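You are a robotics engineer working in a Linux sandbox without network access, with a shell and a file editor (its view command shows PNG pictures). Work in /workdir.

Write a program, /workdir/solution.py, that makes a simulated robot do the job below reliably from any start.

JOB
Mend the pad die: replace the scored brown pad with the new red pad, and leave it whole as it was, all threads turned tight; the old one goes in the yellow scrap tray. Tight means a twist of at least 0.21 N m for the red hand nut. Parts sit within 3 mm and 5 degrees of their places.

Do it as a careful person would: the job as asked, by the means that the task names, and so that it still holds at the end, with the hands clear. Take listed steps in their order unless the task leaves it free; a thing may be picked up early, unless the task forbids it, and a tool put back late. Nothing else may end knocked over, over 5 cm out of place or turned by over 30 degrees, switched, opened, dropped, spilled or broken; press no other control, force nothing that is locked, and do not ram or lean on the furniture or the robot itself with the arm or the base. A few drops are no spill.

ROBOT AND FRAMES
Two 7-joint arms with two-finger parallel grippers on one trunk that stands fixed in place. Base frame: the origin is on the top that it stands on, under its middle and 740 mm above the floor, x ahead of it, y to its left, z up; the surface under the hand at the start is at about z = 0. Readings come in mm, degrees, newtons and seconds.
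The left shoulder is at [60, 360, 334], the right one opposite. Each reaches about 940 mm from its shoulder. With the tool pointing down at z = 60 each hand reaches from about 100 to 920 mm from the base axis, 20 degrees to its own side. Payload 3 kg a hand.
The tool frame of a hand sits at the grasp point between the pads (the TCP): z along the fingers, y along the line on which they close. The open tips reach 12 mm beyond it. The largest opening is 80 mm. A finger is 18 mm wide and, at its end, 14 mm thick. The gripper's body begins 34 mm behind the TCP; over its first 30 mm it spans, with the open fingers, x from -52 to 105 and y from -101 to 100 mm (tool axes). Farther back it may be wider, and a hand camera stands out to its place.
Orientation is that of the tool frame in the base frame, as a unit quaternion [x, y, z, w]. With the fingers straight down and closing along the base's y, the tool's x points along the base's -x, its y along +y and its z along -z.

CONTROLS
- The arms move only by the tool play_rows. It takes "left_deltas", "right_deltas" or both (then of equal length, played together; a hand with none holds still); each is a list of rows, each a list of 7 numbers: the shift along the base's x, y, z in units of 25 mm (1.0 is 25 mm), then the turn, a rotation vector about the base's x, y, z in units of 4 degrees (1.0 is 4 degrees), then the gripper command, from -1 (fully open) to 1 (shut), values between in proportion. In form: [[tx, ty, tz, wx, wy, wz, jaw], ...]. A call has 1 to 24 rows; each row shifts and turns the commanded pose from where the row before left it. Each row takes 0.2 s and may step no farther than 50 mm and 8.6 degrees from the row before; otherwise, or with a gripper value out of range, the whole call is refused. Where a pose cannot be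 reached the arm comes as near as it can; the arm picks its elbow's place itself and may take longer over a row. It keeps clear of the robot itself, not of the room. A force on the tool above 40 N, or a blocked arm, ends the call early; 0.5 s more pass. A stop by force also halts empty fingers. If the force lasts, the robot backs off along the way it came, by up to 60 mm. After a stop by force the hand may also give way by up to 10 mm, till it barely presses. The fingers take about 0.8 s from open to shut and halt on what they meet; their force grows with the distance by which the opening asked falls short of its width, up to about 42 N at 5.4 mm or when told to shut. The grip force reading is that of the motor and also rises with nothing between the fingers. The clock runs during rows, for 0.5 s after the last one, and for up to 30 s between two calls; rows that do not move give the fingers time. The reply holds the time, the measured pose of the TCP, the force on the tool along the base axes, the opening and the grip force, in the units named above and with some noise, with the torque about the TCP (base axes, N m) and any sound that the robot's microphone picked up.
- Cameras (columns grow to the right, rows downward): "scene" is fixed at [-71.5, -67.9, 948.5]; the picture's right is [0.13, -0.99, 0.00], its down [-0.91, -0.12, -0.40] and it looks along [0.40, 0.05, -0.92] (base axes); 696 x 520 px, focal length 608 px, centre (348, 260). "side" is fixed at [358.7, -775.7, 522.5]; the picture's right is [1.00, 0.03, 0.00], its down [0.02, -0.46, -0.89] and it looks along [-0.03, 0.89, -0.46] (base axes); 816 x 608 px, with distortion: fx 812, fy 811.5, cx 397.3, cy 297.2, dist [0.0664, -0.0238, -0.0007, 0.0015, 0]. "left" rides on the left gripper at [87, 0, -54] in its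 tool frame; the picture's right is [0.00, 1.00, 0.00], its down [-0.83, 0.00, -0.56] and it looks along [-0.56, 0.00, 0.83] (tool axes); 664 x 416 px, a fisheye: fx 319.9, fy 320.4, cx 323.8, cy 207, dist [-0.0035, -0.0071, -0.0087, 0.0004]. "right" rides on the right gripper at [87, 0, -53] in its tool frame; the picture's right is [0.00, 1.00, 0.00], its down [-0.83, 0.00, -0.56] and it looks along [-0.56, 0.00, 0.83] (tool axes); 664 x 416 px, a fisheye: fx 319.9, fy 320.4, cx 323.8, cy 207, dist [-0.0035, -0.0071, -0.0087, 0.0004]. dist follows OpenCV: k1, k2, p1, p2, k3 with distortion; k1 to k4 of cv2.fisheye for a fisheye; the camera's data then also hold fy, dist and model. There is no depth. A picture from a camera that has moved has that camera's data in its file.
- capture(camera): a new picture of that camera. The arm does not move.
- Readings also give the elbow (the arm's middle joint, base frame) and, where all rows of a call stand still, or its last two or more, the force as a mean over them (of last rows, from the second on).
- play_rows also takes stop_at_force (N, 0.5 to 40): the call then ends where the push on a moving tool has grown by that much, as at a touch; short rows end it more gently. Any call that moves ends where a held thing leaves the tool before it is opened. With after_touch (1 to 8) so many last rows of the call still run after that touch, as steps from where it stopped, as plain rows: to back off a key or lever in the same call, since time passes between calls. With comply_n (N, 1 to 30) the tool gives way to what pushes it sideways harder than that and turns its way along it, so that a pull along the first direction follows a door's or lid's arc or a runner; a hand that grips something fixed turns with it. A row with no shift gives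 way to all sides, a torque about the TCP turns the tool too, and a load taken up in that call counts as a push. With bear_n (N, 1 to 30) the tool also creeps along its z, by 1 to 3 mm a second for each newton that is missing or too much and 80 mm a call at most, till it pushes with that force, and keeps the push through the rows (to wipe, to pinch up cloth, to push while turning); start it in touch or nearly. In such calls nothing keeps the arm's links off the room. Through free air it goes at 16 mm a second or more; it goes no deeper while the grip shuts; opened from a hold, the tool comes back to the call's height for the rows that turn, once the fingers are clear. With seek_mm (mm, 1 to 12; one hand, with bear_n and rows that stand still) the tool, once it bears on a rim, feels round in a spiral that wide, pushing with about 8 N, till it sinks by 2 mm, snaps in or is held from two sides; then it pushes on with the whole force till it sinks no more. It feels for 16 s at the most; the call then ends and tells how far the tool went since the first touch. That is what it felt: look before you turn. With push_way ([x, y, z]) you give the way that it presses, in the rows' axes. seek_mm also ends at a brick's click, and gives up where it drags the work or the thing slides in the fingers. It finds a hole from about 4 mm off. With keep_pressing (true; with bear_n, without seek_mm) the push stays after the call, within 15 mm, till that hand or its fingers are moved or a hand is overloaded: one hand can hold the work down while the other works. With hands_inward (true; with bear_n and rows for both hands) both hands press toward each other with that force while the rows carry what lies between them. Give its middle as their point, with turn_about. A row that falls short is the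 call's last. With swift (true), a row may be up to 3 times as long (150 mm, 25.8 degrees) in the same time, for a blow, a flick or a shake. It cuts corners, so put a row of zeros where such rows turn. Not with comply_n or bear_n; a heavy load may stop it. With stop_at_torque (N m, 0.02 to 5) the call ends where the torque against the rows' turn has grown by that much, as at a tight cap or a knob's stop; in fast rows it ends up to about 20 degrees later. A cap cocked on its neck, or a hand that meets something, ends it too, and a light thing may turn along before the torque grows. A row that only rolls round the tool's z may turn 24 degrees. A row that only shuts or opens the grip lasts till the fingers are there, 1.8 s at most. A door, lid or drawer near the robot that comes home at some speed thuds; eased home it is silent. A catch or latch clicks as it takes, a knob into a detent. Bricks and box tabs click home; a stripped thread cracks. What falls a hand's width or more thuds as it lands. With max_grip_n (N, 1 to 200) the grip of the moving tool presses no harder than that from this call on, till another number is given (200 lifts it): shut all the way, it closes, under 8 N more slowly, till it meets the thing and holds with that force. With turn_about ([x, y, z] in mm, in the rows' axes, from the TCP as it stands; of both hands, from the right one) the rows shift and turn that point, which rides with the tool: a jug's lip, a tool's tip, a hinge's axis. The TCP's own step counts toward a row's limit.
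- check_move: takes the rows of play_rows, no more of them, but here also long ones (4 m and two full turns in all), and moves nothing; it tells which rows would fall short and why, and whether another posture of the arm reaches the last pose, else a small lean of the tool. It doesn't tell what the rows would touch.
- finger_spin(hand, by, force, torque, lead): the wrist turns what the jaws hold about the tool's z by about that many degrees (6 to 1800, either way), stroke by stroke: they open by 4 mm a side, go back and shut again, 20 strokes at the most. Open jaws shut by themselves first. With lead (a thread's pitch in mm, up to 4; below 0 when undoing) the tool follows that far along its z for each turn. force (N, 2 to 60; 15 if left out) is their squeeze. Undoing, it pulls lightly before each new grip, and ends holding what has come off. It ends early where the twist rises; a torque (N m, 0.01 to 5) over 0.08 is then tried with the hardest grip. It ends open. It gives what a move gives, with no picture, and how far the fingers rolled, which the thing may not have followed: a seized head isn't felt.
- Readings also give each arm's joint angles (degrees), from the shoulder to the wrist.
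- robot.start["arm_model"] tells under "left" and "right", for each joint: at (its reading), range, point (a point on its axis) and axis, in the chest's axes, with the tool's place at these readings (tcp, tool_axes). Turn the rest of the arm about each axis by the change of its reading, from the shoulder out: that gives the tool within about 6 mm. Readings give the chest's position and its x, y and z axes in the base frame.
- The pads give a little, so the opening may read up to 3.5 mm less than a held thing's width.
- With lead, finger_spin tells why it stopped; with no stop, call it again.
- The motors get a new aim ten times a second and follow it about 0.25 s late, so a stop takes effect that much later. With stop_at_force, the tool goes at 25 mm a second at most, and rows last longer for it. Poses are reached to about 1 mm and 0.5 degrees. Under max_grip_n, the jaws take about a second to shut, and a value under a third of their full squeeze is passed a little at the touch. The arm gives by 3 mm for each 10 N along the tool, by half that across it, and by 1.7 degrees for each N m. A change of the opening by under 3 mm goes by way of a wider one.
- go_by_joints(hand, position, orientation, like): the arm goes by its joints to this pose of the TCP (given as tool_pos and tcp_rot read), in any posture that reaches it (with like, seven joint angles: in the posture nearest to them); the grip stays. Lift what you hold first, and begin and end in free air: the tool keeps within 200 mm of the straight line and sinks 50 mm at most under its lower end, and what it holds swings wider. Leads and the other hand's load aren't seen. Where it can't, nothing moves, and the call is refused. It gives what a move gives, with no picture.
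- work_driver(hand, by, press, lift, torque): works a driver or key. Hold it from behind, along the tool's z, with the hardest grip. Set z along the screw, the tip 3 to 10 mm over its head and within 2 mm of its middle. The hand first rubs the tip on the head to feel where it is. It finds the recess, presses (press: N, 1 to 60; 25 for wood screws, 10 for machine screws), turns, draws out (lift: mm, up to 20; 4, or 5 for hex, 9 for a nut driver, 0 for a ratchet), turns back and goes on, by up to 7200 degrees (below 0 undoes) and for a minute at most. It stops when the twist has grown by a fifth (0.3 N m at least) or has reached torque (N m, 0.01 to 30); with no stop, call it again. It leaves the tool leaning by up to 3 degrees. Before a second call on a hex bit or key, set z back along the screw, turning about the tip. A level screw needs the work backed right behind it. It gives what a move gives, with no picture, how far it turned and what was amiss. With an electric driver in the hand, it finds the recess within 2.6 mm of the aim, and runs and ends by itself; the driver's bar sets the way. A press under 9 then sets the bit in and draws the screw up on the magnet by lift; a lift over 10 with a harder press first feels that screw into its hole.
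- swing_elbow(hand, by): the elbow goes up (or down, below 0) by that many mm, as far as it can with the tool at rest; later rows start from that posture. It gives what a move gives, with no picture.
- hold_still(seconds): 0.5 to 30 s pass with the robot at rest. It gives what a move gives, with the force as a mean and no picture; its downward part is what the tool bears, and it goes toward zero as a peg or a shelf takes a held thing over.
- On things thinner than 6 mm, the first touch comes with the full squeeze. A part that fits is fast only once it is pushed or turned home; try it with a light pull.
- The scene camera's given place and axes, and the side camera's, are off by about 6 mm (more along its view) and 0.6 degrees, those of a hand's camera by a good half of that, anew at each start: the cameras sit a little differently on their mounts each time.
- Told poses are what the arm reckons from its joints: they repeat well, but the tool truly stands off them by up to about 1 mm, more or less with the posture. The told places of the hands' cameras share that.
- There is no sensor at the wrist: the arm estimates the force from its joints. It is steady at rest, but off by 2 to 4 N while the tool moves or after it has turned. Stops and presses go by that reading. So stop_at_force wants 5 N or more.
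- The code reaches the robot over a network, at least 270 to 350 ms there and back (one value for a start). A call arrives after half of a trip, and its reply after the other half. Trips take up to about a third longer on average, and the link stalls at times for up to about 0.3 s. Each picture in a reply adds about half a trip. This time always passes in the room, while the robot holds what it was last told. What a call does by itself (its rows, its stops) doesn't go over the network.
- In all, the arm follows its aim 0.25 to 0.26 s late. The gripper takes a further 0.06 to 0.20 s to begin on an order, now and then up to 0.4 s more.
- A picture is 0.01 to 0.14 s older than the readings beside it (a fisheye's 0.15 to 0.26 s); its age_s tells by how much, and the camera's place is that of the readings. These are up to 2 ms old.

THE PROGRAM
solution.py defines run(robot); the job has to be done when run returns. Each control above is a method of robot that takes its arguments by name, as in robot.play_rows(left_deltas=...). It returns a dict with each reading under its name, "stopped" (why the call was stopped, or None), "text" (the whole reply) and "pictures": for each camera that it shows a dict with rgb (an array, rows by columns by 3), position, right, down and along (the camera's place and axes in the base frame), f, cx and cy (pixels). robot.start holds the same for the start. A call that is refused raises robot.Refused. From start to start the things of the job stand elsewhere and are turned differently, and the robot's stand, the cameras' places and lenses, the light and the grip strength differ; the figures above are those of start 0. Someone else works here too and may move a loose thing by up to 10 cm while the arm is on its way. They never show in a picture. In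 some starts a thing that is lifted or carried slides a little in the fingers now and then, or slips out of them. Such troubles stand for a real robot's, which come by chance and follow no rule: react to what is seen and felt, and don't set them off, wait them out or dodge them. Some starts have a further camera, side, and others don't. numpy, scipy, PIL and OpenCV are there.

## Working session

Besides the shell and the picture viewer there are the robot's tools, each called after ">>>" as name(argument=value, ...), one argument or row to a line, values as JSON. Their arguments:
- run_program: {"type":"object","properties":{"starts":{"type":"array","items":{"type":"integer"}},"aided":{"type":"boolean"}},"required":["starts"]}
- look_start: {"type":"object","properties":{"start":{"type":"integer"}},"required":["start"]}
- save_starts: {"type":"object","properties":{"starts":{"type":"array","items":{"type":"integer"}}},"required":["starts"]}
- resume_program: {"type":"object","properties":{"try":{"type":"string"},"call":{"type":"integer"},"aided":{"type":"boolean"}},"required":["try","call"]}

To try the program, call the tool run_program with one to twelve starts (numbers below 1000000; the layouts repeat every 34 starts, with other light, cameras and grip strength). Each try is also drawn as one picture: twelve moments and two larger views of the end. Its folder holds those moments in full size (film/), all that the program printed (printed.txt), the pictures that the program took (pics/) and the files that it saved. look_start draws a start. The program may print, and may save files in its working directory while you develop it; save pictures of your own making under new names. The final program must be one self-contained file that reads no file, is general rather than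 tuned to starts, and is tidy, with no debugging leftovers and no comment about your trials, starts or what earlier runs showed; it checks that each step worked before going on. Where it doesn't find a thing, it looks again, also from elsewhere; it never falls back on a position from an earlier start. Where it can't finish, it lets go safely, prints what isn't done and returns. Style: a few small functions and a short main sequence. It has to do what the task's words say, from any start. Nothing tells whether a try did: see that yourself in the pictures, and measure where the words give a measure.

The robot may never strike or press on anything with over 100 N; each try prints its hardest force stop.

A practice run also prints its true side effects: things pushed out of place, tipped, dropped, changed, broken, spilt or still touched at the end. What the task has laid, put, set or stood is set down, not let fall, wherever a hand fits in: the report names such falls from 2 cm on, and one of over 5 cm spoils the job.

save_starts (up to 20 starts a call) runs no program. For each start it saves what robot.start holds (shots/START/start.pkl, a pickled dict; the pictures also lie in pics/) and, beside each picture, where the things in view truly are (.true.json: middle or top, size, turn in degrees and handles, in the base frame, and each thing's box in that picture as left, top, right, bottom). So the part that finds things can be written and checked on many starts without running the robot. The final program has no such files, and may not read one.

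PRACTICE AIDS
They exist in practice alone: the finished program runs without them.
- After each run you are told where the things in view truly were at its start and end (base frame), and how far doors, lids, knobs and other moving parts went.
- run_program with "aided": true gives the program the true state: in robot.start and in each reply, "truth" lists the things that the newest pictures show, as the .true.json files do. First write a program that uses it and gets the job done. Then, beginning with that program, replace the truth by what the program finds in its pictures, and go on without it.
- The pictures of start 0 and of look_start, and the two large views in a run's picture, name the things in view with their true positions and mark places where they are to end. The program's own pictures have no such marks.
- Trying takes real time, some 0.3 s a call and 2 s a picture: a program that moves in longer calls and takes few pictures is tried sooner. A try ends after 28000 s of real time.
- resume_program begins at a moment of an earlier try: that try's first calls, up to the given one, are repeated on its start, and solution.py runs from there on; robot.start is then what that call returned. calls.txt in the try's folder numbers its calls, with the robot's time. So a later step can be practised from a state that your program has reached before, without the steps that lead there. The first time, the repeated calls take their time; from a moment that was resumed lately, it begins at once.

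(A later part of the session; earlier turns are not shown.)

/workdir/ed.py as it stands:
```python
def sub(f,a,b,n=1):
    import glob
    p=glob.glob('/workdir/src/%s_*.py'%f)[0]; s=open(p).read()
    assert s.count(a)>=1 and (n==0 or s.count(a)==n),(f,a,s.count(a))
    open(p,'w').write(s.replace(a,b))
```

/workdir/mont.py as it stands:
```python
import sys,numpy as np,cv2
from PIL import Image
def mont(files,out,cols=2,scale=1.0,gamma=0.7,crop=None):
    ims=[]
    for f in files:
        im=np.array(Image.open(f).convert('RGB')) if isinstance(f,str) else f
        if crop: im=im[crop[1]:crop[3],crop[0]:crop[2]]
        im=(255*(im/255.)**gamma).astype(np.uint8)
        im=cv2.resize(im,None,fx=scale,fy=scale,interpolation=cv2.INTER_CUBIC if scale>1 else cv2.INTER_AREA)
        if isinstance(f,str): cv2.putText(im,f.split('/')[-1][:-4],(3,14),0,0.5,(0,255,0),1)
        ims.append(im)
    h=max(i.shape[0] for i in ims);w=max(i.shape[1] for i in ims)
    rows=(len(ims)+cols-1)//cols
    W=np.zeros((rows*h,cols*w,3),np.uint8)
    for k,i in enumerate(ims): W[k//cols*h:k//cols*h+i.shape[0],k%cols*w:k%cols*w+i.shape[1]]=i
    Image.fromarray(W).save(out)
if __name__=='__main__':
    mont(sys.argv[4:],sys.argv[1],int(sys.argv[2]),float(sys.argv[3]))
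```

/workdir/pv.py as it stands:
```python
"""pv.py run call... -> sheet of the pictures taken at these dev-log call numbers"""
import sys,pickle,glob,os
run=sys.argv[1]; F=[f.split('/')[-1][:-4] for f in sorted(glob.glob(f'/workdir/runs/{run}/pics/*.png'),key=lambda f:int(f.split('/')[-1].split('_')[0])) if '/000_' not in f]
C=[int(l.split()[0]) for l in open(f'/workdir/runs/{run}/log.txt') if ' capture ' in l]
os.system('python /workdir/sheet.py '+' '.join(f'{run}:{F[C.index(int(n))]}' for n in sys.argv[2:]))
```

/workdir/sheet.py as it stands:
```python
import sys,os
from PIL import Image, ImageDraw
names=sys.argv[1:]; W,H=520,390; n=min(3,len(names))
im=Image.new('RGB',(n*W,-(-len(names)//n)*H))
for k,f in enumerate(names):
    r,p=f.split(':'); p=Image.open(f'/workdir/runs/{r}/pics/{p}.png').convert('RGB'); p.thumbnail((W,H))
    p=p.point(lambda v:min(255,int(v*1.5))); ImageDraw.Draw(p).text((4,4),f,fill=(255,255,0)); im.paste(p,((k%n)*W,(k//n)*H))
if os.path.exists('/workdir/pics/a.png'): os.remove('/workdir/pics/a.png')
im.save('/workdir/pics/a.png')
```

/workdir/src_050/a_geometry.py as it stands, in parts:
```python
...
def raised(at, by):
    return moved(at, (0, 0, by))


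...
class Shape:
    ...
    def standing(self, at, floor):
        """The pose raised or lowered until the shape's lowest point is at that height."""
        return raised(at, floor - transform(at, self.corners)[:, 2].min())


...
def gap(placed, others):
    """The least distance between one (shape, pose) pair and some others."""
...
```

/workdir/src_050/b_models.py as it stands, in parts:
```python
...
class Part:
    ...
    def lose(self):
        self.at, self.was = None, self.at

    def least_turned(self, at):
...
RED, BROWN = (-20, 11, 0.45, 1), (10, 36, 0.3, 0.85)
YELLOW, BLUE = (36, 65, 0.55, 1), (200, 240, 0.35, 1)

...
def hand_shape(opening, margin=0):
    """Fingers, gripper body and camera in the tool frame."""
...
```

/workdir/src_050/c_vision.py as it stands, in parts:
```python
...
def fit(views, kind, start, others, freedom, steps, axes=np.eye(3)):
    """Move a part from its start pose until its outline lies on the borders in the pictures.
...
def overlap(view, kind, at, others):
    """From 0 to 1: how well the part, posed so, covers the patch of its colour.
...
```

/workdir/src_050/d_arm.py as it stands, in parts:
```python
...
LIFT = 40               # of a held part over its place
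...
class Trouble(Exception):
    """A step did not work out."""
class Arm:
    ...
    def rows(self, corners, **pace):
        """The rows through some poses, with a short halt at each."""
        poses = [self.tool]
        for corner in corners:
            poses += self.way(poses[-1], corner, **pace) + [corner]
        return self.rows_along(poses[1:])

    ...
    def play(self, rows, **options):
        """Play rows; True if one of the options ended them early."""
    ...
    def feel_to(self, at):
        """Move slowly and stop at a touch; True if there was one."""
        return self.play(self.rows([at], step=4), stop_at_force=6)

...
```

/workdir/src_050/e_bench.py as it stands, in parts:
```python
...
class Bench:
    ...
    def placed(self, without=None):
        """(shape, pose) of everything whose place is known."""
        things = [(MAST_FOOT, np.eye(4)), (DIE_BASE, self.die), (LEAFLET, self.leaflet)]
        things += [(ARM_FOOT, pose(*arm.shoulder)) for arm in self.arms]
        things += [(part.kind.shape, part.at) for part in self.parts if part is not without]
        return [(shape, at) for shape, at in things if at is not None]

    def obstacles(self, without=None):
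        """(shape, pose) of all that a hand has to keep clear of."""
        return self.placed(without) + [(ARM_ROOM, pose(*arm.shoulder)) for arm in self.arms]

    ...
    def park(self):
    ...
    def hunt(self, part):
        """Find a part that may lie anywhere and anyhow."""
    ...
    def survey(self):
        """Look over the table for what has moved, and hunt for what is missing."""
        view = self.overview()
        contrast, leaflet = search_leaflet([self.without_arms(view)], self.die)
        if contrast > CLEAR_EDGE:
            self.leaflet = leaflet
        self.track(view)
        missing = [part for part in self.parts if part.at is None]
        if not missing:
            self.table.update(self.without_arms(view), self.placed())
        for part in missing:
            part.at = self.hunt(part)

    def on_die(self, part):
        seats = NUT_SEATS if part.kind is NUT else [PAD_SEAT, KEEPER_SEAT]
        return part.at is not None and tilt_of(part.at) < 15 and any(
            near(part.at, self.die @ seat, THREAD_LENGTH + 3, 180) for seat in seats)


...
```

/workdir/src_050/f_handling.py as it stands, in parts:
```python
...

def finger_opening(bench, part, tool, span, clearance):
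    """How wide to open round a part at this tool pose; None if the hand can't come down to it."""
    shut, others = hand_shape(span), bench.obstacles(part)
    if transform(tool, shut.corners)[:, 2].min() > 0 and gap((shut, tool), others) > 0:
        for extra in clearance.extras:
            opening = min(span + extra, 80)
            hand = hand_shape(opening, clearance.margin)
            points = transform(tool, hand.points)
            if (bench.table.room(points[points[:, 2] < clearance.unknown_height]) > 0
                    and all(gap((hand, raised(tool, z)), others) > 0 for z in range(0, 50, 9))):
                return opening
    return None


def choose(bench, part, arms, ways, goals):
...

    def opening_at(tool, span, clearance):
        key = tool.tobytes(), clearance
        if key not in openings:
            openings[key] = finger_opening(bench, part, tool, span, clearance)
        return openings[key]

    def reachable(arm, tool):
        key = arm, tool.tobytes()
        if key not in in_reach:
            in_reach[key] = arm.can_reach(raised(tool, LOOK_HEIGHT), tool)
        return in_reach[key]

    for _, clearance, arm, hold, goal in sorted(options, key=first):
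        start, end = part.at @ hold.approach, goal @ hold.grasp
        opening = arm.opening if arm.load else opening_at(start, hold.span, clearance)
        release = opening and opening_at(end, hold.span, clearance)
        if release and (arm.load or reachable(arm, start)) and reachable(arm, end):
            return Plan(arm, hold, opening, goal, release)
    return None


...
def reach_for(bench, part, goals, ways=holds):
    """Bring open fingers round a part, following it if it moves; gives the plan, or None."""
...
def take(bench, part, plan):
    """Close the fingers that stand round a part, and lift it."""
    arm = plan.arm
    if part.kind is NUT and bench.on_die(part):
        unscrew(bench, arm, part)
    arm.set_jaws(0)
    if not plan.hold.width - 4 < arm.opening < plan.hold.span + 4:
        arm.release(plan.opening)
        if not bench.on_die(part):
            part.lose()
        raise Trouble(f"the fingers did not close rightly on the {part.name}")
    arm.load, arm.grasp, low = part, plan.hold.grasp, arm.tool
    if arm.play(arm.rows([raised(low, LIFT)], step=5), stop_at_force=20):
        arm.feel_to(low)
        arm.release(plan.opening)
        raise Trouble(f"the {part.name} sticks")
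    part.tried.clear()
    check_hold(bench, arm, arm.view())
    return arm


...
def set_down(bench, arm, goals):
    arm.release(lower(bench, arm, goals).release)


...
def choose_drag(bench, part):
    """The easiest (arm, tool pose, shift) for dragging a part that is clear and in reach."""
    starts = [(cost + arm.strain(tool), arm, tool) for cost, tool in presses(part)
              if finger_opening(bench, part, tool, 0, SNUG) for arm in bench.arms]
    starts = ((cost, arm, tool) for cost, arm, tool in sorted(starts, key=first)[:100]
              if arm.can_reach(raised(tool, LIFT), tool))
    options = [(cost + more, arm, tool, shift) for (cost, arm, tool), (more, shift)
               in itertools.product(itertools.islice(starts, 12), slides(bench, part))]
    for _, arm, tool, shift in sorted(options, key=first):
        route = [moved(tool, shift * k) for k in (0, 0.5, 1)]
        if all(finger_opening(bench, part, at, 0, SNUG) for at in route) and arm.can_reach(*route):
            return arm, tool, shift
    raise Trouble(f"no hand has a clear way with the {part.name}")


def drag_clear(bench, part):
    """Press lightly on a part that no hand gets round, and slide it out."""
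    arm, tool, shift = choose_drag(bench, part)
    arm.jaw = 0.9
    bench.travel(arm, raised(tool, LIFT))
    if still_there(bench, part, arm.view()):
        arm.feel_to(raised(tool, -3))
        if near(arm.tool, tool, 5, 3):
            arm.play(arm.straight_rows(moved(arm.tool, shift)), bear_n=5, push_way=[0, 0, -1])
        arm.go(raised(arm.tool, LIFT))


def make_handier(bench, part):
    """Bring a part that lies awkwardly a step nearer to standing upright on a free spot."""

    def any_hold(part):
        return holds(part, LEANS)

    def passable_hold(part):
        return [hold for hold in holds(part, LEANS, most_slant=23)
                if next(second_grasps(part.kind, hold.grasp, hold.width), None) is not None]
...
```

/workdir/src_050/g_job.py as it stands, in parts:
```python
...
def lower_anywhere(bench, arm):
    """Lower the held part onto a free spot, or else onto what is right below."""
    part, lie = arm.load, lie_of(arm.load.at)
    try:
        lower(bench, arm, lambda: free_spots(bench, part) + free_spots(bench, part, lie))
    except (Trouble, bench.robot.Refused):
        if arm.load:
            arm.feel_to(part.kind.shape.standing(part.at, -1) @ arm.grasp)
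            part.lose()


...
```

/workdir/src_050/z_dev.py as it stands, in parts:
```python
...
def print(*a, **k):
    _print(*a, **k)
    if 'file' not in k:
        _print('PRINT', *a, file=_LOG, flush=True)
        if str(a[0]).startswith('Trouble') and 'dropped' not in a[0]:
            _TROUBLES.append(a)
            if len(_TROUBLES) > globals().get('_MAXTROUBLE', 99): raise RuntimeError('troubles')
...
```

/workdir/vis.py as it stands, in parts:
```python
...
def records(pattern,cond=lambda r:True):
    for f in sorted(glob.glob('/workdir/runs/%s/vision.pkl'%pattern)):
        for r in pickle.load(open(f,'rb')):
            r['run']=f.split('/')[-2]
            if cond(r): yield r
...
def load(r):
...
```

```bash
cd /workdir && sed -n 440,680p runs/050_start141/log.txt | grep -e 'right nut' -e fallen -e PRINT -e '====' -e '!!!' | sed -e 's/ e \[.*q \[[^]]*\]//' -e 's/  */ /g' | cut -c1-170; echo; sed -n 660,682p runs/050_start150/log.txt | grep -v -e ' check ' | sed -e 's/ e \[.*q \[[^]]*\]//' -e 's/  */ /g' | cut -c1-170
```

```text
 seen_at right nut [ 177.2 -117.4 7. ] y20.2 t0.0 ov 0.84 ERR [4.2 3.6 0. ] y-6.8 truetilt 180 (0.4s)
===== fasten ['right nut', '']
 seen_at right nut [ 171.9 -120.5 7. ] y27.1 t0.0 ov 0.91 ERR [-1.1 0.5 0. ] y0.1 truetilt 180 (0.1s)
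 choose right nut left approach [-0. 0. 7.5] y-135.0 t0.0 o49 goal [ 354.6 -146. 67. ] y44.9 t0.0 (0.1s)
 seen_at right nut [ 174.9 -118.1 7. ] y27.4 t0.0 ov 0.88 ERR [1.9 2.9 0. ] y0.4 truetilt 180 (0.1s)
 seen_at right nut [ 174.2 -115.1 7. ] y27.2 t0.0 ov 0.85 ERR [1.2 5.9 0. ] y0.2 truetilt 180 (0.1s)
 still_there right nut False shown 1.00/1.00 (0.1s)
 choose right nut left approach [ 0. -0. 7.5] y180.0 t0.0 o49 goal [ 354.6 -146. 67. ] y89.9 t0.0 (0.1s)
 seen_at right nut [ 175.6 -119.2 7. ] y25.9 t0.0 ov 0.87 ERR [2.6 1.8 0. ] y-1.1 truetilt 180 (0.1s)
 seen_at right nut [ 178.4 -117.7 7. ] y27.4 t0.0 ov 0.86 ERR [5.4 3.3 0. ] y0.4 truetilt 180 (0.1s)
 still_there right nut False shown 1.00/1.00 (0.1s)
 choose right nut left approach [-0. 0. 7.5] y-90.0 t0.0 o49 goal [ 354.6 -146. 67. ] y-0.1 t0.0 (0.1s)
 seen_at right nut [ 171.7 -118.6 7. ] y26.1 t0.0 ov 0.89 ERR [-1.3 2.4 0. ] y-0.9 truetilt 180 (0.1s)
 choose right nut left approach [-0. 0. 7.5] y-90.0 t0.0 o49 goal [ 354.6 -146. 67. ] y-0.1 t0.0 (0.1s)
 seen_at right nut [ 171.9 -118.3 7. ] y28.7 t0.0 ov 0.90 ERR [-1.1 2.7 0. ] y1.7 truetilt 180 (0.1s)
 seen_at right nut [ 171. -115.4 7. ] y28.9 t0.0 ov 0.86 ERR [-2. 5.6 0. ] y1.9 truetilt 180 (0.1s)
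 still_there right nut True shown 1.00/1.00 (0.1s)
 check_hold right nut in tool [ 0.1 0. -10.1] y88.5 t2.0 ov 0.88 ERR [-2.4 3.1 -2.9] y0.0 truetilt 180 (0.1s)
 choose right nut left approach [-0. 0.4 10.1] y-88.5 t2.0 o28 goal [ 354.6 -146. 67. ] y73.7 t0.0 (0.0s)
 check_hold right nut in tool [ 0.1 0. -10.3] y87.5 t2.8 ov 0.87 ERR [-3. 1.3 -3.1] y-1.1 truetilt 177 (0.0s)
PRINT Trouble: the right nut has not caught the thread.
 choose right nut left approach [-0. 0.6 10.3] y-87.5 t2.8 o28 goal [ 280. -270. 7.] y-0.1 t0.3 (0.1s)
 check_hold right nut in tool [ 0.2 0. -10.3] y89.6 t2.4 ov 0.83 ERR [-0.5 2.4 -2.8] y0.7 truetilt 177 (0.0s)
 seen_at right nut [ 277. -271.7 7. ] y-2.0 t0.3 ov 0.87 ERR [-3. 1.3 0. ] y-1.0 truetilt 180 (0.1s)
 choose right nut left approach [0. 0. 7.5] y-135.0 t0.2 o49 goal [ 354.6 -146. 67. ] y44.9 t0.0 (0.1s)
 seen_at right nut [ 281.8 -270.1 7. ] y0.2 t0.3 ov 0.88 ERR [1.8 2.9 0. ] y1.2 truetilt 180 (0.1s)
 seen_at right nut [ 284.4 -268.9 7. ] y-0.7 t0.3 ov 0.84 ERR [4.4 4.1 0. ] y0.3 truetilt 180 (0.3s)
 still_there right nut True shown 1.00/1.00 (0.3s)
 check_hold right nut in tool [ 0. -0. -9.2] y134.0 t2.3 ov 0.83 ERR [ 2.2 2.6 -1.8] y0.1 truetilt 179 (0.1s)
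 choose right nut left approach [-0.2 -0.2 9.2] y-134.0 t2.3 o28 goal [ 354.6 -146. 67. ] y119.2 t0.0 (0.0s)
 check_hold right nut in tool [ 0. -0. -9.2] y134.5 t2.8 ov 0.88 ERR [-3.5 1.1 -1.9] y0.8 truetilt 178 (0.0s)
PRINT Trouble: the right nut has not caught the thread.
 choose right nut left approach [-0.3 -0.3 9.2] y-134.5 t2.8 o28 goal [ 310. -240. 7.] y44.9 t0.0 (0.0s)
 check_hold right nut in tool [ 0.1 0. -9.3] y135.0 t2.9 ov 0.85 ERR [ 0.1 3.8 -1.7] y1.4 truetilt 177 (0.1s)
 seen_at right nut [ 307.8 -243. 7. ] y44.4 t0.0 ov 0.87 ERR [-2.2 -0. -0. ] y1.4 truetilt 180 (0.1s)
 choose right nut left approach [0. 0. 7.5] y-135.0 t0.0 o49 goal [ 354.6 -146. 67. ] y44.9 t0.0 (0.1s)
 seen_at right nut [ 310.6 -240.2 7. ] y43.8 t0.0 ov 0.87 ERR [ 0.6 2.8 -0. ] y0.8 truetilt 180 (0.1s)
 seen_at right nut [ 311.2 -237.4 7. ] y44.4 t0.0 ov 0.85 ERR [ 1.2 5.6 -0. ] y1.4 truetilt 180 (0.3s)
 still_there right nut True shown 1.00/1.00 (0.3s)
 check_hold right nut in tool [ 0.1 0. -10.2] y133.7 t2.1 ov 0.83 ERR [-0. 2.7 -2.4] y-0.4 truetilt 180 (0.1s)
 choose right nut left approach [ 0.3 0.3 10.2] y-133.7 t2.1 o29 goal [ 354.6 -146. 67. ] y118.9 t0.0 (0.0s)
!!!!! DROP right nut 5 15
PRINT Trouble: dropped right nut.
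 search_fallen 0.97 [ 326.2 -205.2 7. ] y112.3 t180.0 ERR [ 0.2 -0.2 0. ] y0.3 truetilt 180 (9.9s)
 hunt right nut [ 326.2 -205.2 7. ] y112.3 t180.0 ERR [ 0.2 -0.2 0. ] y0.3 truetilt 180 (10.6s)
 choose right nut left approach [ 0. 0. -8.4] y-135.0 t165.0 o49 goal [ 326.2 -205.2 47. ] y112.3 t180.0 (0.1s)
 seen_at right nut [ 325.9 -205.7 7. ] y112.2 t180.0 ov 0.93 ERR [-0.1 -0.7 0. ] y0.2 truetilt 180 (0.1s)
 seen_at right nut [ 326. -205.6 7. ] y112.3 t180.0 ov 0.92 ERR [-0. -0.6 0. ] y0.3 truetilt 180 (0.1s)
 still_there right nut True shown 0.99/1.00 (0.1s)
 check_hold right nut in tool [ 2.4 -0. -7.9] y-136.2 t163.6 ov 0.93 ERR [-0.1 -0.9 -0.5] y0.3 truetilt 180 (0.0s)
 check_hold right nut in tool [ 3. -0. -8.4] y-136.3 t163.1 ov 0.92 ERR [ 0.7 -0.2 0.7] y20.4 truetilt 84 (0.0s)
 check_hold right nut in tool [ 0. -0. -7.8] y-133.2 t1.5 ov 0.94 ERR [-0.5 -1.1 1.1] y2.0 truetilt 2 (0.0s)
 choose right nut right approach [ 0.2 -0.2 7.8] y133.2 t1.5 o28 goal [250. 210. 7.] y-0.1 t0.0 (0.0s)
 check_hold right nut in tool [ 0. -0. -8.] y-133.4 t2.4 ov 0.91 ERR [ 0.1 -0.7 0.4] y1.7 truetilt 2 (0.1s)

 close_views 4 (0.4s)
 search_fallen 0.99 [212.4 -55.2 5. ] y77.1 t0.0 ERR [-0.6 -0.2 0. ] y0.1 truetilt 0 (2.0s)
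 hunt keeper plate [212.4 -55.2 5. ] y-102.9 t0.0 ERR [-0.6 -0.2 0. ] y0.1 truetilt 0 (2.6s)
 choose keeper plate left approach [70. -0. 9.] y0.0 t0.0 o68 goal [304.9 -10.3 47. ] y-90.0 t0.0 (0.2s)
441 t1036 play_r l 19 [ 197.2 -123.2 74.7] [-102.6 0.3 0.1] o 68.0 F [-2 2 2] 
442 capture left
 seen_at keeper plate [212.8 -54.8 5. ] y-103.1 t0.0 ov 0.98 ERR [-0.2 0.2 0. ] y-0.1 truetilt 0 (0.1s)
443 t1041 play_r l 17 {'stop_at_force': 6} [ 196.9 -123.4 13.8] [-103.1 -0.1 0.2] o 68.0 F [ 1 0 -1] 
444 capture left
 seen_at keeper plate [213.1 -55.4 5. ] y-103.1 t0.0 ov 0.99 ERR [ 0.1 -0.4 0. ] y-0.1 truetilt 0 (0.1s)
 still_there keeper plate True shown 0.60/0.60 (0.1s)
445 t1044 play_r l 2 [ 196.8 -123.3 13.8] [-103.1 -0.2 0.1] o 47.7 F [ 0 0 -1] 
446 t1046 play_r l 10 {'stop_at_force': 20} [ 196.5 -123.4 53.9] [-103.1 -0.1 0.1] o 47.7 F [ 1 0 -2] 
447 capture left
 check_hold keeper plate in tool [-68.6 0. -9. ] y-0.0 t0.4 ov 0.95 ERR [ 0. -1.6 -0.2] y-0.1 truetilt 0 (0.0s)
 choose keeper plate left approach [68.5 -0. 9.5] y0.0 t0.4 o47 goal [304.9 -10.3 47. ] y-90.0 t0.0 (0.0s)
449 t1050 play_r l 11 [305. -79. 96.5] [-90.2 -0.3 -0.2] o 47.7 F [ 0 1 -1] 
450 capture left
 check_hold keeper plate in tool [-59.5 -0. -8. ] y-0.0 t1.0 ov 0.89 ERR [ 0.1 -10.6 1.1] y-0.2 truetilt 0 (0.1s)
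 seen_at scrap tray None ov 0.00 TRUE [([315.0, 215.0, 15.0], -90.0, 0)] (0.0s)
```

```bash
cd /workdir && grep -n -e 'right nut' -e fallen -e PRINT -e '====' -e '!!!' runs/050_start141/log.txt | awk -F: '$1<445' | sed -e 's/ e \[.*q \[[^]]*\]//' -e 's/  */ /g' | cut -c1-150 | head -60; cat vis.py | head -60; python pv.py 050_start150 447 450
```

```text
1:===== find_die []
31:===== find_loose_things []
46:===== set_aside ['right nut']
55: choose right nut left approach [0. 0. 7.5] y0.0 t0.0 o49 goal [ 250. -210. 7.] y-90.1 t0.0 (0.1s)
59: seen_at right nut [ 354.6 -145.6 59. ] y-90.0 t0.0 ov 0.89 ERR [-0.4 0.4 -0. ] y0.0 truetilt 0 (0.1s)
62: still_there right nut True shown 0.97/1.00 (0.0s)
104: check_hold right nut in tool [ 0. -0. -8.3] y16.2 t0.9 ov 0.94 ERR [-0.5 0.4 -0.2] y-0.4 truetilt 0 (0.0s)
106: choose right nut left approach [-0.1 0. 8.3] y-16.2 t0.9 o28 goal [ 250. -150. 7.] y-0.1 t0.0 (0.0s)
109: check_hold right nut in tool [ 0. -0. -8.2] y16.8 t0.6 ov 0.94 ERR [-1.1 0.3 0.4] y0.6 truetilt 1 (0.0s)
117: seen_at right nut [ 250. -150.8 7. ] y-0.6 t0.0 ov 0.96 ERR [ 0. 0.2 -0. ] y0.4 truetilt 0 (0.1s)
119:===== set_aside ['left nut']
126: seen_at right nut [ 249.5 -150.8 7. ] y-0.7 t0.0 ov 0.92 ERR [-0.5 0.2 -0. ] y0.3 truetilt 0 (0.1s)
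176:!!!!! DROP left nut 9 16
178:PRINT Trouble: dropped left nut.
187: seen_at right nut [ 249.5 -150.8 7. ] y-0.6 t0.0 ov 0.92 ERR [-0.5 0.2 -0. ] y0.4 truetilt 0 (0.0s)
203: search_fallen 0.97 [205.2 103. 7. ] y113.8 t0.0 ERR [-0.8 0. 0. ] y0.8 truetilt 0 (8.5s)
226: seen_at right nut None ov 0.00 TRUE [([220.0, 120.0, 47.0], 44.0, 2), ([250.0, -151.0, 7.0], 89.0, 0)] (0.1s)
234:===== set_aside ['keeper plate']
242: seen_at right nut [ 249.5 -150.8 7. ] y-0.9 t0.0 ov 0.91 ERR [-0.5 0.2 -0. ] y0.1 truetilt 0 (0.1s)
265: seen_at right nut [ 250.1 -150.3 7. ] y-1.5 t0.0 ov 0.96 ERR [ 0.1 0.7 -0. ] y-0.5 truetilt 0 (0.1s)
273:===== scrap ['brown pad']
281: seen_at right nut [ 249.5 -150.8 7. ] y-0.8 t0.0 ov 0.92 ERR [-0.5 0.2 -0. ] y0.2 truetilt 0 (0.1s)
305: seen_at right nut None ov 0.00 TRUE [([220.0, 120.0, 7.0], 45.0, 0), ([250.0, -151.0, 7.0], 89.0, 0)] (0.0s)
314:===== install ['red pad', '']
322: seen_at right nut [ 249.5 -150.8 7. ] y-1.2 t0.0 ov 0.92 ERR [-0.5 0.2 -0. ] y-0.2 truetilt 0 (0.1s)
347: seen_at right nut [ 249.3 -150.3 7. ] y-0.3 t0.0 ov 0.87 ERR [-0.7 0.7 -0. ] y0.7 truetilt 0 (0.1s)
358:===== install ['keeper plate', '']
365: seen_at right nut [ 249.5 -150.8 7. ] y-0.8 t0.0 ov 0.91 ERR [-0.5 0.2 -0. ] y0.2 truetilt 0 (0.1s)
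385:!!!!! DROP keeper plate 7 18
387:PRINT Trouble: dropped keeper plate.
396: seen_at right nut [ 249.5 -151. 7. ] y-2.2 t0.0 ov 0.88 ERR [-0.5 -0. -0. ] y-1.2 truetilt 0 (0.1s)
413: search_fallen 0.99 [ 242.9 -266.1 5. ] y58.2 t0.0 ERR [-0.1 -0.1 -0. ] y0.2 truetilt 180 (2.4s)
436: seen_at right nut [ 177.5 -117.2 7. ] y20.8 t0.0 ov 0.85 ERR [4.5 3.8 0. ] y-6.2 truetilt 180 (0.4s)
"""offline vision records"""
import glob,pickle,sys,time
for f in sorted(glob.glob('/workdir/src/[a-y]_*.py')): exec(compile(open(f).read(),f,'exec'))
from mont import mont
np.set_printoptions(suppress=True,precision=1,linewidth=200)
NAMES={'keeper plate': 'keeper plate', 'scrap tray': 'yellow scrap tray', 'brown pad': 'scored brown pad', 'red pad': 'new red pad', 'left nut': 'red hand nut', 'right nut': 'red hand nut'}
class _R: start=pickle.load(open('/workdir/shots/0/start.pkl','rb'))
def records(pattern,cond=lambda r:True):
    for f in sorted(glob.glob('/workdir/runs/%s/vision.pkl'%pattern)):
        for r in pickle.load(open(f,'rb')):
            r['run']=f.split('/')[-2]
            if cond(r): yield r
def files(run): return [f for f in sorted(glob.glob('/workdir/runs/%s/pics/*.png'%run),key=lambda f:int(f.split('/')[-1].split('_')[0])) if '/000_' not in f]
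def load(r):
    b=Bench(_R); b.die,b.leaflet=r['die'],r['leaflet']
    for p in b.parts: p.at=r['parts'][p.name]
    pic={**r['picture'],'rgb':cv2.imread(r['picture'].get('file') or files(r['run'])[r['picture']['index']])[...,::-1]}
    v=View(pic,r['camera'],[] if r['tool'] is None else [(hand_shape(round(r['opening'])),r['tool'])])
    p=[p for p in b.parts if p.name==r['part']][0]
    c=[t for t in r['truth'] if t['name']==NAMES[p.name] and 'centre' in t]
    t=min(c,key=lambda t:0 if p.at is None else norm(t['centre']-p.at[:3,3])) if c else None
    return b,p,v,t
def crop(v,kind,at,others,size=300,span=1.0,mask=True):
    px=v.project(transform(at,kind.shape.corners)); c=(px.min(0)+px.max(0))/2; h=np.ptp(px,axis=0).max()*span
    s=size/(2*h); M=np.array([[s,0,size/2-s*c[0]],[0,s,size/2-s*c[1]]])
    im=np.clip(cv2.warpAffine(v.rgb,M,(size,size))**.8*140,0,255).astype(np.uint8)
    if mask:
        m=(cv2.warpAffine(v.mask(kind.colour),M,(size,size))>.5).astype(np.uint8)
        im[m>cv2.erode(m,np.ones((3,3)))]=(255,255,0)
    for p in outline(v,kind.shape,at,others)[1]: cv2.circle(im,tuple(np.round(M@[*p,1]).astype(int).tolist()),1,(0,255,0),-1)
    return im
def P(at): return 'None' if at is None else '%s y%.0f t%.0f'%(at[:3,3],yaw_of(at),tilt_of(at))
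```

View /workdir/pics/a.png

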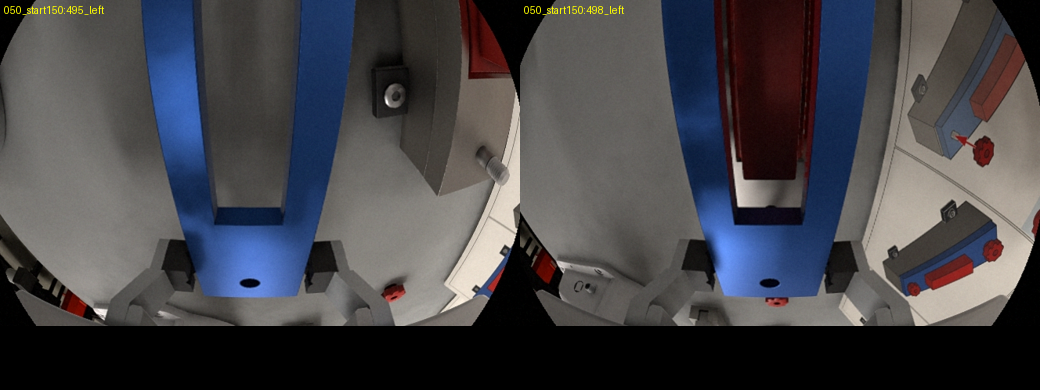

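```bash
cd /workdir && cat > t_h.py <<'E'
from vis import *
R=[r for r in records('050_start150',lambda r:r['fn']=='held' and r['part']=='keeper plate')]
for r in R:
    b,p,v,t=load(r); others=b.placed(p)
    out=[]
    for steps in ((),(6,3,3),(24,12,6,3,3)):
        at=fit([v],p.kind,p.at,others,p.kind.slide,steps,axes=r['tool'][:3,:3])
        out.append('%s ov %.3f'%(at[:3,3]-t['centre'],overlap(v,p.kind,at,others)))
    print(r['file'],*out,sep=' | ')
    if r['file'].startswith('450'):
        print(v.hsv[272:284:3,290:350:12]); print((v.rgb[272:284:3,290:350:12]*100).round())
E
python t_h.py; sed -n 385,445p runs/050_start141/log.txt | grep -v -e ' check ' -e capture | sed -e 's/ e \[.*q \[[^]]*\]//' -e 's/  */ /g' | cut -c1-150 | tail -28
```

```text
187_left | [-0.1 -0.2 -0.3] ov 0.938 | [-0.2 -0.1  0.6] ov 0.944 | [-0.2 -0.1  0.6] ov 0.944
190_left | [ 0.4 -0.2 -0. ] ov 0.945 | [ 0.4 -0.1  0.1] ov 0.945 | [ 0.4 -0.1  0.1] ov 0.945
373_left | [ 0.1 -1.   0.9] ov 0.932 | [0.1 0.  1.4] ov 0.934 | [ 0.1 -2.1 -0.2] ov 0.929
447_left | [ 0.3 -0.2 -0.2] ov 0.958 | [ 0.  -1.6 -0.2] ov 0.951 | [ 0.  -1.6 -0.2] ov 0.951
450_left | [ 0.2 -1.5  0.1] ov 0.863 | [ 0.2 -1.1  1.3] ov 0.891 | [  0.1 -10.6   1.1] ov 0.885
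[[[246.3   0.6   0.2]
  [255.9   0.7   0.2]
  [257.3   0.6   0.3]
  [261.1   0.6   0.2]
  [269.9   0.7   0.2]]

 [[247.1   0.6   0.2]
  [255.2   0.7   0.3]
  [257.7   0.6   0.2]
  [255.6   0.6   0.3]
  [265.2   0.6   0.2]]

 [[249.4   0.7   0.2]
  [252.9   0.7   0.3]
  [257.7   0.6   0.2]
  [253.7   0.6   0.3]
  [270.5   0.6   0.2]]

 [[247.6   0.7   0.2]
  [252.4   0.7   0.2]
  [256.    0.6   0.2]
  [260.2   0.6   0.3]
  [264.1   0.7   0.2]]]
[[[10.  9. 22.]
  [12.  8. 24.]
  [15. 10. 25.]
  [15.  9. 25.]
  [14.  6. 22.]]

 [[10.  9. 23.]
  [13.  8. 25.]
  [14.  9. 24.]
  [14. 10. 25.]
  [15.  8. 23.]]

 [[ 9.  7. 21.]
  [12.  8. 26.]
  [13.  8. 23.]
  [15. 11. 27.]
  [14.  8. 21.]]

 [[ 9.  7. 22.]
  [11.  8. 24.]
  [13.  9. 25.]
  [16. 11. 26.]
  [13.  7. 22.]]]
457_left | [  0.  -11.1  -0.8] ov 0.864 | [  0.  -12.3  -1.3] ov 0.861 | [  0.  -11.3   0.2] ov 0.868
464_left | [  0.5 -11.5  -0.4] ov 0.858 | [  0.5 -13.   -1.3] ov 0.850 | [  0.5 -11.8   0.7] ov 0.865
471_left | [ -0.1 -11.2   0.1] ov 0.855 | [ -0.1 -11.8   0.9] ov 0.866 | [ -0.1 -11.8   1. ] ov 0.864
478_left | [ -0.1 -11.7   0.8] ov 0.894 | [ -0.1 -11.8  -0.6] ov 0.879 | [-0.1 -2.  -0.7] ov 0.934
495_left | [-0.4 -1.   0.1] ov 0.931 | [-0.4 -1.8 -0.3] ov 0.937 | [-0.4  0.   1.2] ov 0.941
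498_left | [-0.2 -0.3  2. ] ov 0.927 | [-0.2 -0.3  1.6] ov 0.927 | [-0.2 -2.2  0.2] ov 0.916
270 t620 play_r l 15 [ 307.5 -175.9 120.4] [-150.1 -0.4 0. ] o 79.7 F [ 0 1 -2] 
273 t625 play_r l 16 [ 307.8 -176.5 120.3] [-70.4 0.1 -0.1] o 79.7 F [-4 -2 0] 
276 t630 play_r l 16 [ 308.4 -176.7 119.4] [9.8 0.1 0. ] o 79.7 F [-8 -3 1] 
 close_views 4 (0.5s)
 search_fallen 0.99 [ 242.9 -266.1 5. ] y58.2 t0.0 ERR [-0.1 -0.1 -0. ] y0.2 truetilt 180 (2.4s)
 hunt keeper plate [ 242.9 -266.1 5. ] y-121.8 t0.0 ERR [-0.1 -0.1 -0. ] y0.2 truetilt 180 (3.0s)
 choose keeper plate left approach [-0. 0. 9.] y0.0 t0.0 o68 goal [354.7 -60. 47. ] y-90.1 t0.0 (0.1s)
280 t639 play_r l 22 [ 243.3 -266.2 74.2] [-121.4 -0. 0.3] o 67.6 F [-1 1 -1] 
 seen_at keeper plate [ 243.4 -265.9 5. ] y-121.8 t0.0 ov 0.97 ERR [ 0.4 0.1 -0. ] y0.2 truetilt 180 (0.1s)
282 t644 play_r l 17 {'stop_at_force': 6} [ 243.4 -265.7 14.5] [-121.8 -0.1 -0.1] o 67.6 F [ 0 -2 1] 
 seen_at keeper plate [ 243.6 -265.6 5. ] y-121.8 t0.0 ov 0.97 ERR [ 0.6 0.4 -0. ] y0.2 truetilt 180 (0.1s)
 still_there keeper plate True shown 0.86/0.86 (0.1s)
284 t646 play_r l 2 [ 243.4 -265.7 14.6] [-121.8 -0.2 -0.1] o 47.7 F [ 0 -2 1] 
285 t649 play_r l 10 {'stop_at_force': 20} [ 242.5 -265.7 53.9] [-121.8 -0.1 -0.1] o 47.7 F [-1 0 0] 
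 check_hold keeper plate in tool [-0.2 0. -9.4] y0.0 t0.0 ov 0.96 ERR [-0.4 0.5 0.5] y0.2 truetilt 180 (0.0s)
 choose keeper plate left approach [ 0.3 -0. 9.4] y-0.0 t0.0 o47 goal [354.7 -60. 47. ] y-90.1 t0.0 (0.0s)
288 t655 play_r l 18 [354.9 -59.8 97. ] [-90.3 -0. -0.2] o 47.7 F [-2 0 -1] 
 check_hold keeper plate in tool [-0.4 0. -9.6] y0.0 t0.1 ov 0.95 ERR [-0.1 0.6 0.4] y-0.3 truetilt 180 (0.0s)
 seen_at scrap tray None ov 0.00 TRUE [([365.0, 165.0, 15.0], -90.0, 0)] (0.0s)
 seen_at left nut [ 177.5 -117.2 7. ] y20.8 t0.0 ov 0.85 ERR [ 4.5 3.8 -0. ] y-6.2 truetilt 180 (0.4s)
 seen_at right nut [ 177.5 -117.2 7. ] y20.8 t0.0 ov 0.85 ERR [4.5 3.8 0. ] y-6.2 truetilt 180 (0.4s)
 seen_at brown pad None ov 0.00 TRUE [([368.0, 165.0, 24.0], -90.0, 0)] (0.0s)
 choose keeper plate left approach [ 0.3 -0. 9.6] y-0.0 t0.1 o47 goal [354.7 -60. 47. ] y-90.1 t0.0 (0.0s)
291 t659 play_r l 6 [354.7 -60.9 96.3] [-90.3 -0. -0.2] o 47.7 F [-2 -1 -1] 
 check_hold keeper plate in tool [-0.4 0. -9.6] y0.0 t0.1 ov 0.95 ERR [-0.3 0.5 -0.3] y-0.3 truetilt 180 (0.1s)
 seen_at scrap tray None ov 0.00 TRUE [([365.0, 165.0, 15.0], -90.0, 0)] (0.0s)
 seen_at left nut None ov 0.00 TRUE [([220.0, 120.0, 7.0], 45.0, 0), ([173.0, -121.0, 7.0], 72.0, 180)] (0.1s)
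 seen_at right nut [ 177.2 -117.4 7. ] y20.2 t0.0 ov 0.84 ERR [4.2 3.6 0. ] y-6.8 truetilt 180 (0.4s)
```

```bash
cd /workdir && cat ed.py t5.py; cat t_plan.py | head -50
```

```text
def sub(f,a,b,n=1):
    import glob
    p=glob.glob('/workdir/src/%s_*.py'%f)[0]; s=open(p).read()
    assert s.count(a)>=1 and (n==0 or s.count(a)==n),(f,a,s.count(a))
    open(p,'w').write(s.replace(a,b))
from vis import *
from multiprocessing import Pool
cv2.setNumThreads(1)
def close(r): return r.get('tool') is not None and r['fn'] in('seen','held','seated') and r['parts'][r['part']] is not None and norm((r['parts'][r['part']]-r['tool'])[:2,3])<35 and 'index' in r['picture']
def job(r):
    try: b,p,v,t=load(r)
    except Exception as e: return None
    if t is None or norm(t['centre']-p.at[:3,3])>15: return None
    h=(r['tool']-p.at)[2,3]; fn=r['fn']
    if fn=='seen':
        fn='look' if h>45 else 'still'
        if fn=='still' and b.on_die(p): return None
        at=b.seen_at(p,v); s=0 if at is None else b.likeness(p,at,v); e=99 if at is None else norm(at[:2,3]-t['centre'][:2])
    elif fn=='held':
        a=b.arms[0]; a.tool=r['tool']; a.load=p; a.grasp=inv(p.at)@a.tool; check_hold(b,a,v); s=b.likeness(p,p.at,v); e=norm(p.at[:3,3]-t['centre'])
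    else: s=b.likeness(p,p.at,v); e=b.likeness(p,raised(p.at,6),v)-s
    return fn,p.name.split()[-1] if 'nut' in p.name else p.name,s,e,r['run']+':'+r['file']
R=[r for pat in sys.argv[1:] for r in records(pat,close)]
with Pool(2) as p: O=[o for o in p.map(job,R,20) if o]
pickle.dump(O,open('t5.pkl','wb'))
for key in sorted({o[:2] for o in O}):
    L=[o for o in O if o[:2]==key]; lo=min(L,key=lambda o:o[2]); hi=max(L,key=lambda o:o[3])
    print(*key,len(L),'score p5 %.2f min %.2f'%(np.percentile([o[2] for o in L],5),lo[2]),lo[4],'| err p95 %.2f max %.2f'%(np.percentile([o[3] for o in L],95),hi[3]),hi[4])
"""offline planner on recorded overviews: python t_plan.py run-pattern"""
exec(open('vis.py').read())
Arm.can_reach=lambda s,*c: s.wrist(c[-1])[0]>280 and abs(s.wrist(c[-1])[1])<150
for pat in sys.argv[1:]:
  for d in sorted(glob.glob('runs/'+pat)):
    r=next(records(d.split('/')[-1],lambda r:r['tool'] is None and r['parts']['red pad'] is not None),None)
    if r is None: continue
    b,p,v,t=load(r); b.table.update(v,b.placed())
    for p,(_,at,_) in zip(b.parts,assembled(b.die)): p.at=at
    t0=time.time(); out=d.split('start')[-1]
    fs=lambda p: (lambda: free_spots(b,p))
    for p,g in [(b.nuts[0],fs(b.nuts[0])),(b.nuts[1],fs(b.nuts[1])),(b.keeper,fs(b.keeper)),(b.old_pad,lambda:alike(OLD_PAD,OLD_PAD.shape.standing(b.tray.at,4))),(b.new_pad,lambda:alike(NEW_PAD,b.die@PAD_SEAT)),(b.keeper,lambda:alike(KEEPER,b.die@KEEPER_SEAT,20))]+[(n,lambda s=s:alike(NUT,b.die@s)) for n,s in zip(b.nuts,NUT_SEATS)]:
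        c=choose(b,p,b.arms,holds(p),g()); tag=''
        if not c:
            c=choose(b,p,b.arms,holds(p,LEANS),free_spots(b,p))
            if c: tag='VIA[%s]'%P(c.hold.approach@FINGERS_DOWN); p.at=c.goal; c=choose(b,p,b.arms,holds(p),g())
        if not c: out+=' FAIL '+p.name; break
        g=c.hold.grasp
        out+=' %s%s%d'%(tag,c.arm.side[0],c.arm.strain(p.at@g)+c.arm.strain(c.goal@g))+('s%.0f'%g[0,3] if abs(g[0,3])>1 else ''); p.at=c.goal
        if p.at[2,3]<10: out+='(%d,%d)'%tuple(p.at[:2,3]-b.die[:2,3])
    print(out,'%.0fs'%(time.time()-t0))
```

```bash
cd /workdir && (time python t5.py '047_*' '050_*' | grep keeper | cut -c1-200) 2>&1 | grep -v -e user -e sys; cat > /tmp/e1.py <<'E'
from ed import sub
sub('b',"YELLOW, BLUE = (36, 65, 0.55, 1), (200, 240, 0.35, 1)","YELLOW, BLUE = (36, 65, 0.55, 1), (200, 275, 0.35, 1)")
sub('b',"""        self.at, self.was = None, self.at
""","""        if self.at is not None:
            self.at, self.was = None, self.at
""")
sub('e',"""            part.at = self.hunt(part)
""","""            part.at = self.hunt(part)
            self.park()
""")
sub('f','''def finger_opening(bench, part, tool, span, clearance):
    """How wide to open round a part at this tool pose; None if the hand can't come down to it."""
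    shut, others = hand_shape(span), bench.obstacles(part)
''','''def finger_opening(bench, part, tool, width, clearance, span=0):
    """How wide to open round a part at this tool pose; None if the hand can't come down to it."""
    shut, others = hand_shape(width), bench.obstacles(part)
''')
sub('f',"opening = min(span + extra, 80)","opening = min(max(width, span) + extra, 80)")
sub('f',"""    def opening_at(tool, span, clearance):
        key = tool.tobytes(), clearance
        if key not in openings:
            openings[key] = finger_opening(bench, part, tool, span, clearance)
""","""    def opening_at(tool, hold, clearance):
        key = tool.tobytes(), clearance
        if key not in openings:
            openings[key] = finger_opening(bench, part, tool, hold.width, clearance, hold.span)
""")
sub('f',"opening_at(start, hold.span, clearance)","opening_at(start, hold, clearance)")
sub('f',"opening_at(end, hold.span, clearance)","opening_at(end, hold, clearance)")
sub('f',"""    if arm.play(arm.rows([raised(low, LIFT)], step=5), stop_at_force=20):
""","""    if all(arm.play(arm.rows([raised(low, LIFT)], step=5), stop_at_force=20) for _ in range(3)):
""")
sub('g',"""            arm.feel_to(part.kind.shape.standing(part.at, -1) @ arm.grasp)
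            part.lose()
""","""            arm.feel_to(part.kind.shape.standing(part.at, -1) @ arm.grasp)
    part.lose()
""")
sub('g','''"""Lower the held part onto a free spot, or else onto what is right below."""''','''"""Lower the held part onto a free spot, or else right below, to be looked at afresh."""''')
sub('f','''    """The easiest (arm, tool pose, shift) for dragging a part that is clear and in reach."""''','''    """The easiest (arm, tool pose, shift) for dragging a part, clear and in reach, or None."""''')
sub('f','''            return arm, tool, shift
    raise Trouble(f"no hand has a clear way with the {part.name}")


def drag_clear(bench, part):
    """Press lightly on a part that no hand gets round, and slide it out."""
    arm, tool, shift = choose_drag(bench, part)
''','''            return arm, tool, shift
    return None


def drag_clear(bench, part, arm, tool, shift):
    """Press lightly on a part that no hand gets round, and slide it out."""
''')
sub('f','''def make_handier(bench, part):''','''def make_room(bench, part):
    """Move away the nearest of the loose parts that hem one in."""
    gaps = {other: gap((part.kind.shape, part.at), [(other.kind.shape, other.at)])
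            for other in (*bench.nuts, bench.keeper, bench.new_pad)
            if other is not part and not bench.on_die(other)}
    for other in sorted(gaps, key=gaps.get):
        goals = functools.partial(free_spots, bench, other)
        if gaps[other] < 40 and (plan := reach_for(bench, other, goals)):
            return set_down(bench, take(bench, other, plan), goals)
    raise Trouble(f"no hand has a clear way with the {part.name}")


def make_handier(bench, part):''')
sub('f','''    else:
        drag_clear(bench, part)
''','''    elif drag := choose_drag(bench, part):
        drag_clear(bench, part, *drag)
    else:
        make_room(bench, part)
''')
E
python /tmp/e1.py 2>&1 || (PYTHONPATH=/workdir python /tmp/e1.py); python t5.py '047_*' '050_*' | grep keeper | cut -c1-200; cat x3.py xb.py
```

```text
held keeper plate 97 score p5 0.92 min 0.91 050_start149:352_right | err p95 1.47 max 2.20 050_start150:498_left
look keeper plate 75 score p5 0.95 min 0.95 047_start139:167_right | err p95 1.07 max 1.24 050_start140:325_left
seated keeper plate 21 score p5 0.91 min 0.91 047_start138:236_right | err p95 -0.04 max -0.03 050_start150:504_left
still keeper plate 28 score p5 0.94 min 0.93 047_start139:240_right | err p95 1.15 max 1.22 047_start246:225_left

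real	1m20.580s
held keeper plate 97 score p5 0.93 min 0.92 050_start168:255_right | err p95 1.52 max 2.24 050_start150:498_left
look keeper plate 75 score p5 0.95 min 0.95 047_start139:167_right | err p95 1.07 max 1.24 050_start140:325_left
seated keeper plate 21 score p5 0.91 min 0.91 050_start150:504_left | err p95 -0.04 max -0.03 050_start150:504_left
still keeper plate 28 score p5 0.94 min 0.93 047_start139:240_right | err p95 1.15 max 1.22 047_start246:225_left
def run(robot):
    b = xbench(robot, _SRC, 999); robot.capture(camera='scene'); nuts = sorted(T('nut'), key=lambda t: t[0][1]); print(nuts)
    for p, (c, yaw, _) in zip(b.nuts, nuts): p.at = pose(*c, yaw)
    c, yaw, _ = T('brown')[0]; b.old_pad.at = pose(*c, yaw)
    k = _NUT; print(succeeds(b, fasten, b.nuts[k], NUT_SEATS[k])); b.park()
def xbench(robot, d, upto=None):
    """a bench as it was in run d at the last vision record before call upto"""
    robot.capture(camera='scene'); now = robot.hold_still(seconds=0.5); robot.start = _pk.load(open('/workdir/runs/%s/calls.pkl' % d, 'rb'))[0][2]
    b = Bench(robot); V = [r for r in _pk.load(open('/workdir/runs/%s/vision.pkl' % d, 'rb')) if 'parts' in r and int(r['file'][:3]) <= upto]
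    for a in b.arms:
        r = [r for r in V if a.side in r['file']][-1]
        a.offset = r['tool'][:3, 3] - (camera_pose(r['picture']) @ inv(a.mounting))[:3, 3]
        a.mounting = inv(r['tool']) @ r['camera']; a.read(now); a.jaw = max(1 - a.opening / 40, -1)
    r = [r for r in V if r['tool'] is None][-1]; b.scene_correction = r['camera'] @ inv(camera_pose(r['picture']))
    r = V[-1]; b.die, b.leaflet = r['die'], r['leaflet']
    for p in b.parts: p.at = r['parts'][p.name]
    _STEP[:] = [0]
    return b
def T(name): return [(t['centre'], t['yaw'], t['tilt']) for t in _TRUTH if name in t['name'] and 'centre' in t]
```

```bash
cd /workdir && python t_h.py | grep -e ^447 -e ^450; head -30 t_scene.py; ls shots | tr '\n' ' '; grep -n 'left the fingers' -B4 -A6 runs/050_start180/log.txt | cut -c1-120; sed -n '205,216p' runs/050_start180/calls.txt | cut -c1-100
```

```text
447_left | [ 0.3 -0.2 -0.2] ov 0.958 | [ 0.  -1.6 -0.2] ov 0.951 | [ 0.  -1.6 -0.2] ov 0.951
450_left | [ 0.2 -1.5  0.1] ov 0.891 | [ 0.2 -1.   1.3] ov 0.918 | [ 0.2 -1.1  1.3] ov 0.918
for f in 'a_geometry b_models c_vision'.split(): exec(open(f'src/{f}.py').read())
import pickle,json,glob,time,sys
from mont import mont
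ims=[]
cam=sys.argv[1]
for i in map(int,sys.argv[2:]):
    s=pickle.load(open(f'shots/{i}/start.pkl','rb')); T={}
    if cam not in s['pictures']: continue
    for f in glob.glob(f'shots/{i}/pics/*.true.json'):
        for t in json.load(open(f))['things']:
            if 'centre' in t: T[t['name']]=t
    t0=time.time()
    v=View(s['pictures'][cam]); sc,die=search_die(v)
    if die is None: print(i,'no die'); continue
    e=die[:2,3]-T['keeper plate']['centre'][:2]
    true=pose(*T['keeper plate']['centre'][:2],0,-90); v.at=true@inv(die)@v.at
    out=f'{i} die {sc:.2f} {e.round()} {yaw_of(die)+90:.1f}'; die=true
    c,L=search_leaflet(v,die); t=T['pad die leaflet']
    out+=f' | leaf {c:.2f} {((L@pose(96.5))[:2,3]-t["centre"][:2]).round()} {yaw_of(L)-t["yaw"]-90:.0f}'
    oth=[(LEAFLET,L),(DIE_BASE,die),(MAST_FOOT,np.eye(4))]+[(k.shape,a) for k,a,_ in assembled(die)]
    for n,k,look in (('new red pad',NEW_PAD,oth[-2:]),('yellow scrap tray',TRAY,[])):
        sc,at=search(v,k,oth,look); t=T.get(n)
        out+=f' | {n[-4:]} {sc:.2f}'
        if t and at is not None: out+=f' {(at[:3,3]-t["centre"]).round()} {wrapped(yaw_of(at)-t["yaw"],180):.0f} t{tilt_of(at):.0f}'
    print(out,'%.1fs'%(time.time()-t0))
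    g=np.stack(np.meshgrid(np.arange(640,-80,-4.),np.arange(500,-500,-4.),0,indexing='ij'),-1)[:,:,0]
    im=np.clip(sample(v.rgb,v.project(g))*110,0,255); im[bare_table(v)(g)>20,1]+=50; ims.append(np.clip(im,0,255).astype(np.uint8))
mont(ims,'pics/a.png',7,1,1)
0 1 10 11 12 13 14 15 16 17 18 19 2 20 21 22 23 24 25 26 27 28 29 3 30 31 32 33 4 5 6 7 8 9 292-212 capture right
293-      still_there brown pad True shown 0.89/0.97 (0.0s)
294-213 t531 play_r r 2  [254.6 -59.8  60.5] [88.5 -0.3  0. ] o 21.8 F [ 2 -1  1] e [ 131 -252] q [ 56   9   1 163   0  
295-214 t534 play_r r 10 {'stop_at_force': 20} [253.9 -59.4 100.1] [88.4 -0.2  0.1] o 2.6 F [ 1  0 -1] e [ 103 -293] q [
296:PRINT Trouble: the brown pad left the fingers.
297-215 t536 play_r r 2  [253.9 -59.5 100. ] [88.4 -0.2  0.1] o 15.2 F [ 1  0 -1] e [ 103 -293] q [ 55  -1   2 164   1  
298-216 t537 play_r r 3  [253.9 -59.6 160.6] [88.4 -0.2  0.1] o 15.2 F [0 1 0] e [  61 -352] q [ 55 -13   2 164   2  29 
299-217 t540 play_r r 12  [330.  110.4 329.3] [104.5   0.2   0. ] o 15.2 F [ 0  0 -1] e [  99 -291] q [ 59  -1   1 120  
300-218 t543 go_by_ r 0  [ 510.2 -360.5  499.9] [ 0.1  0.2 -0.1] o 15.2 F [3 1 2] e [  33 -360] q [  0 -19   0 114   0  
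301-219 capture scene
302-      search_leaflet 0.37 [411.  -29.7   0. ] y2.0 t0.0 (0.5s)
205 514.9 s capture
206 516.9 s check_move
207 517.3 s check_move
208 520.2 s go_by_joints
209 523.9 s play_rows
210 524.3 s capture
211 528.9 s play_rows
212 529.2 s capture
213 531.1 s play_rows
214 534.0 s play_rows
215 535.6 s play_rows
216 537.0 s play_rows
```

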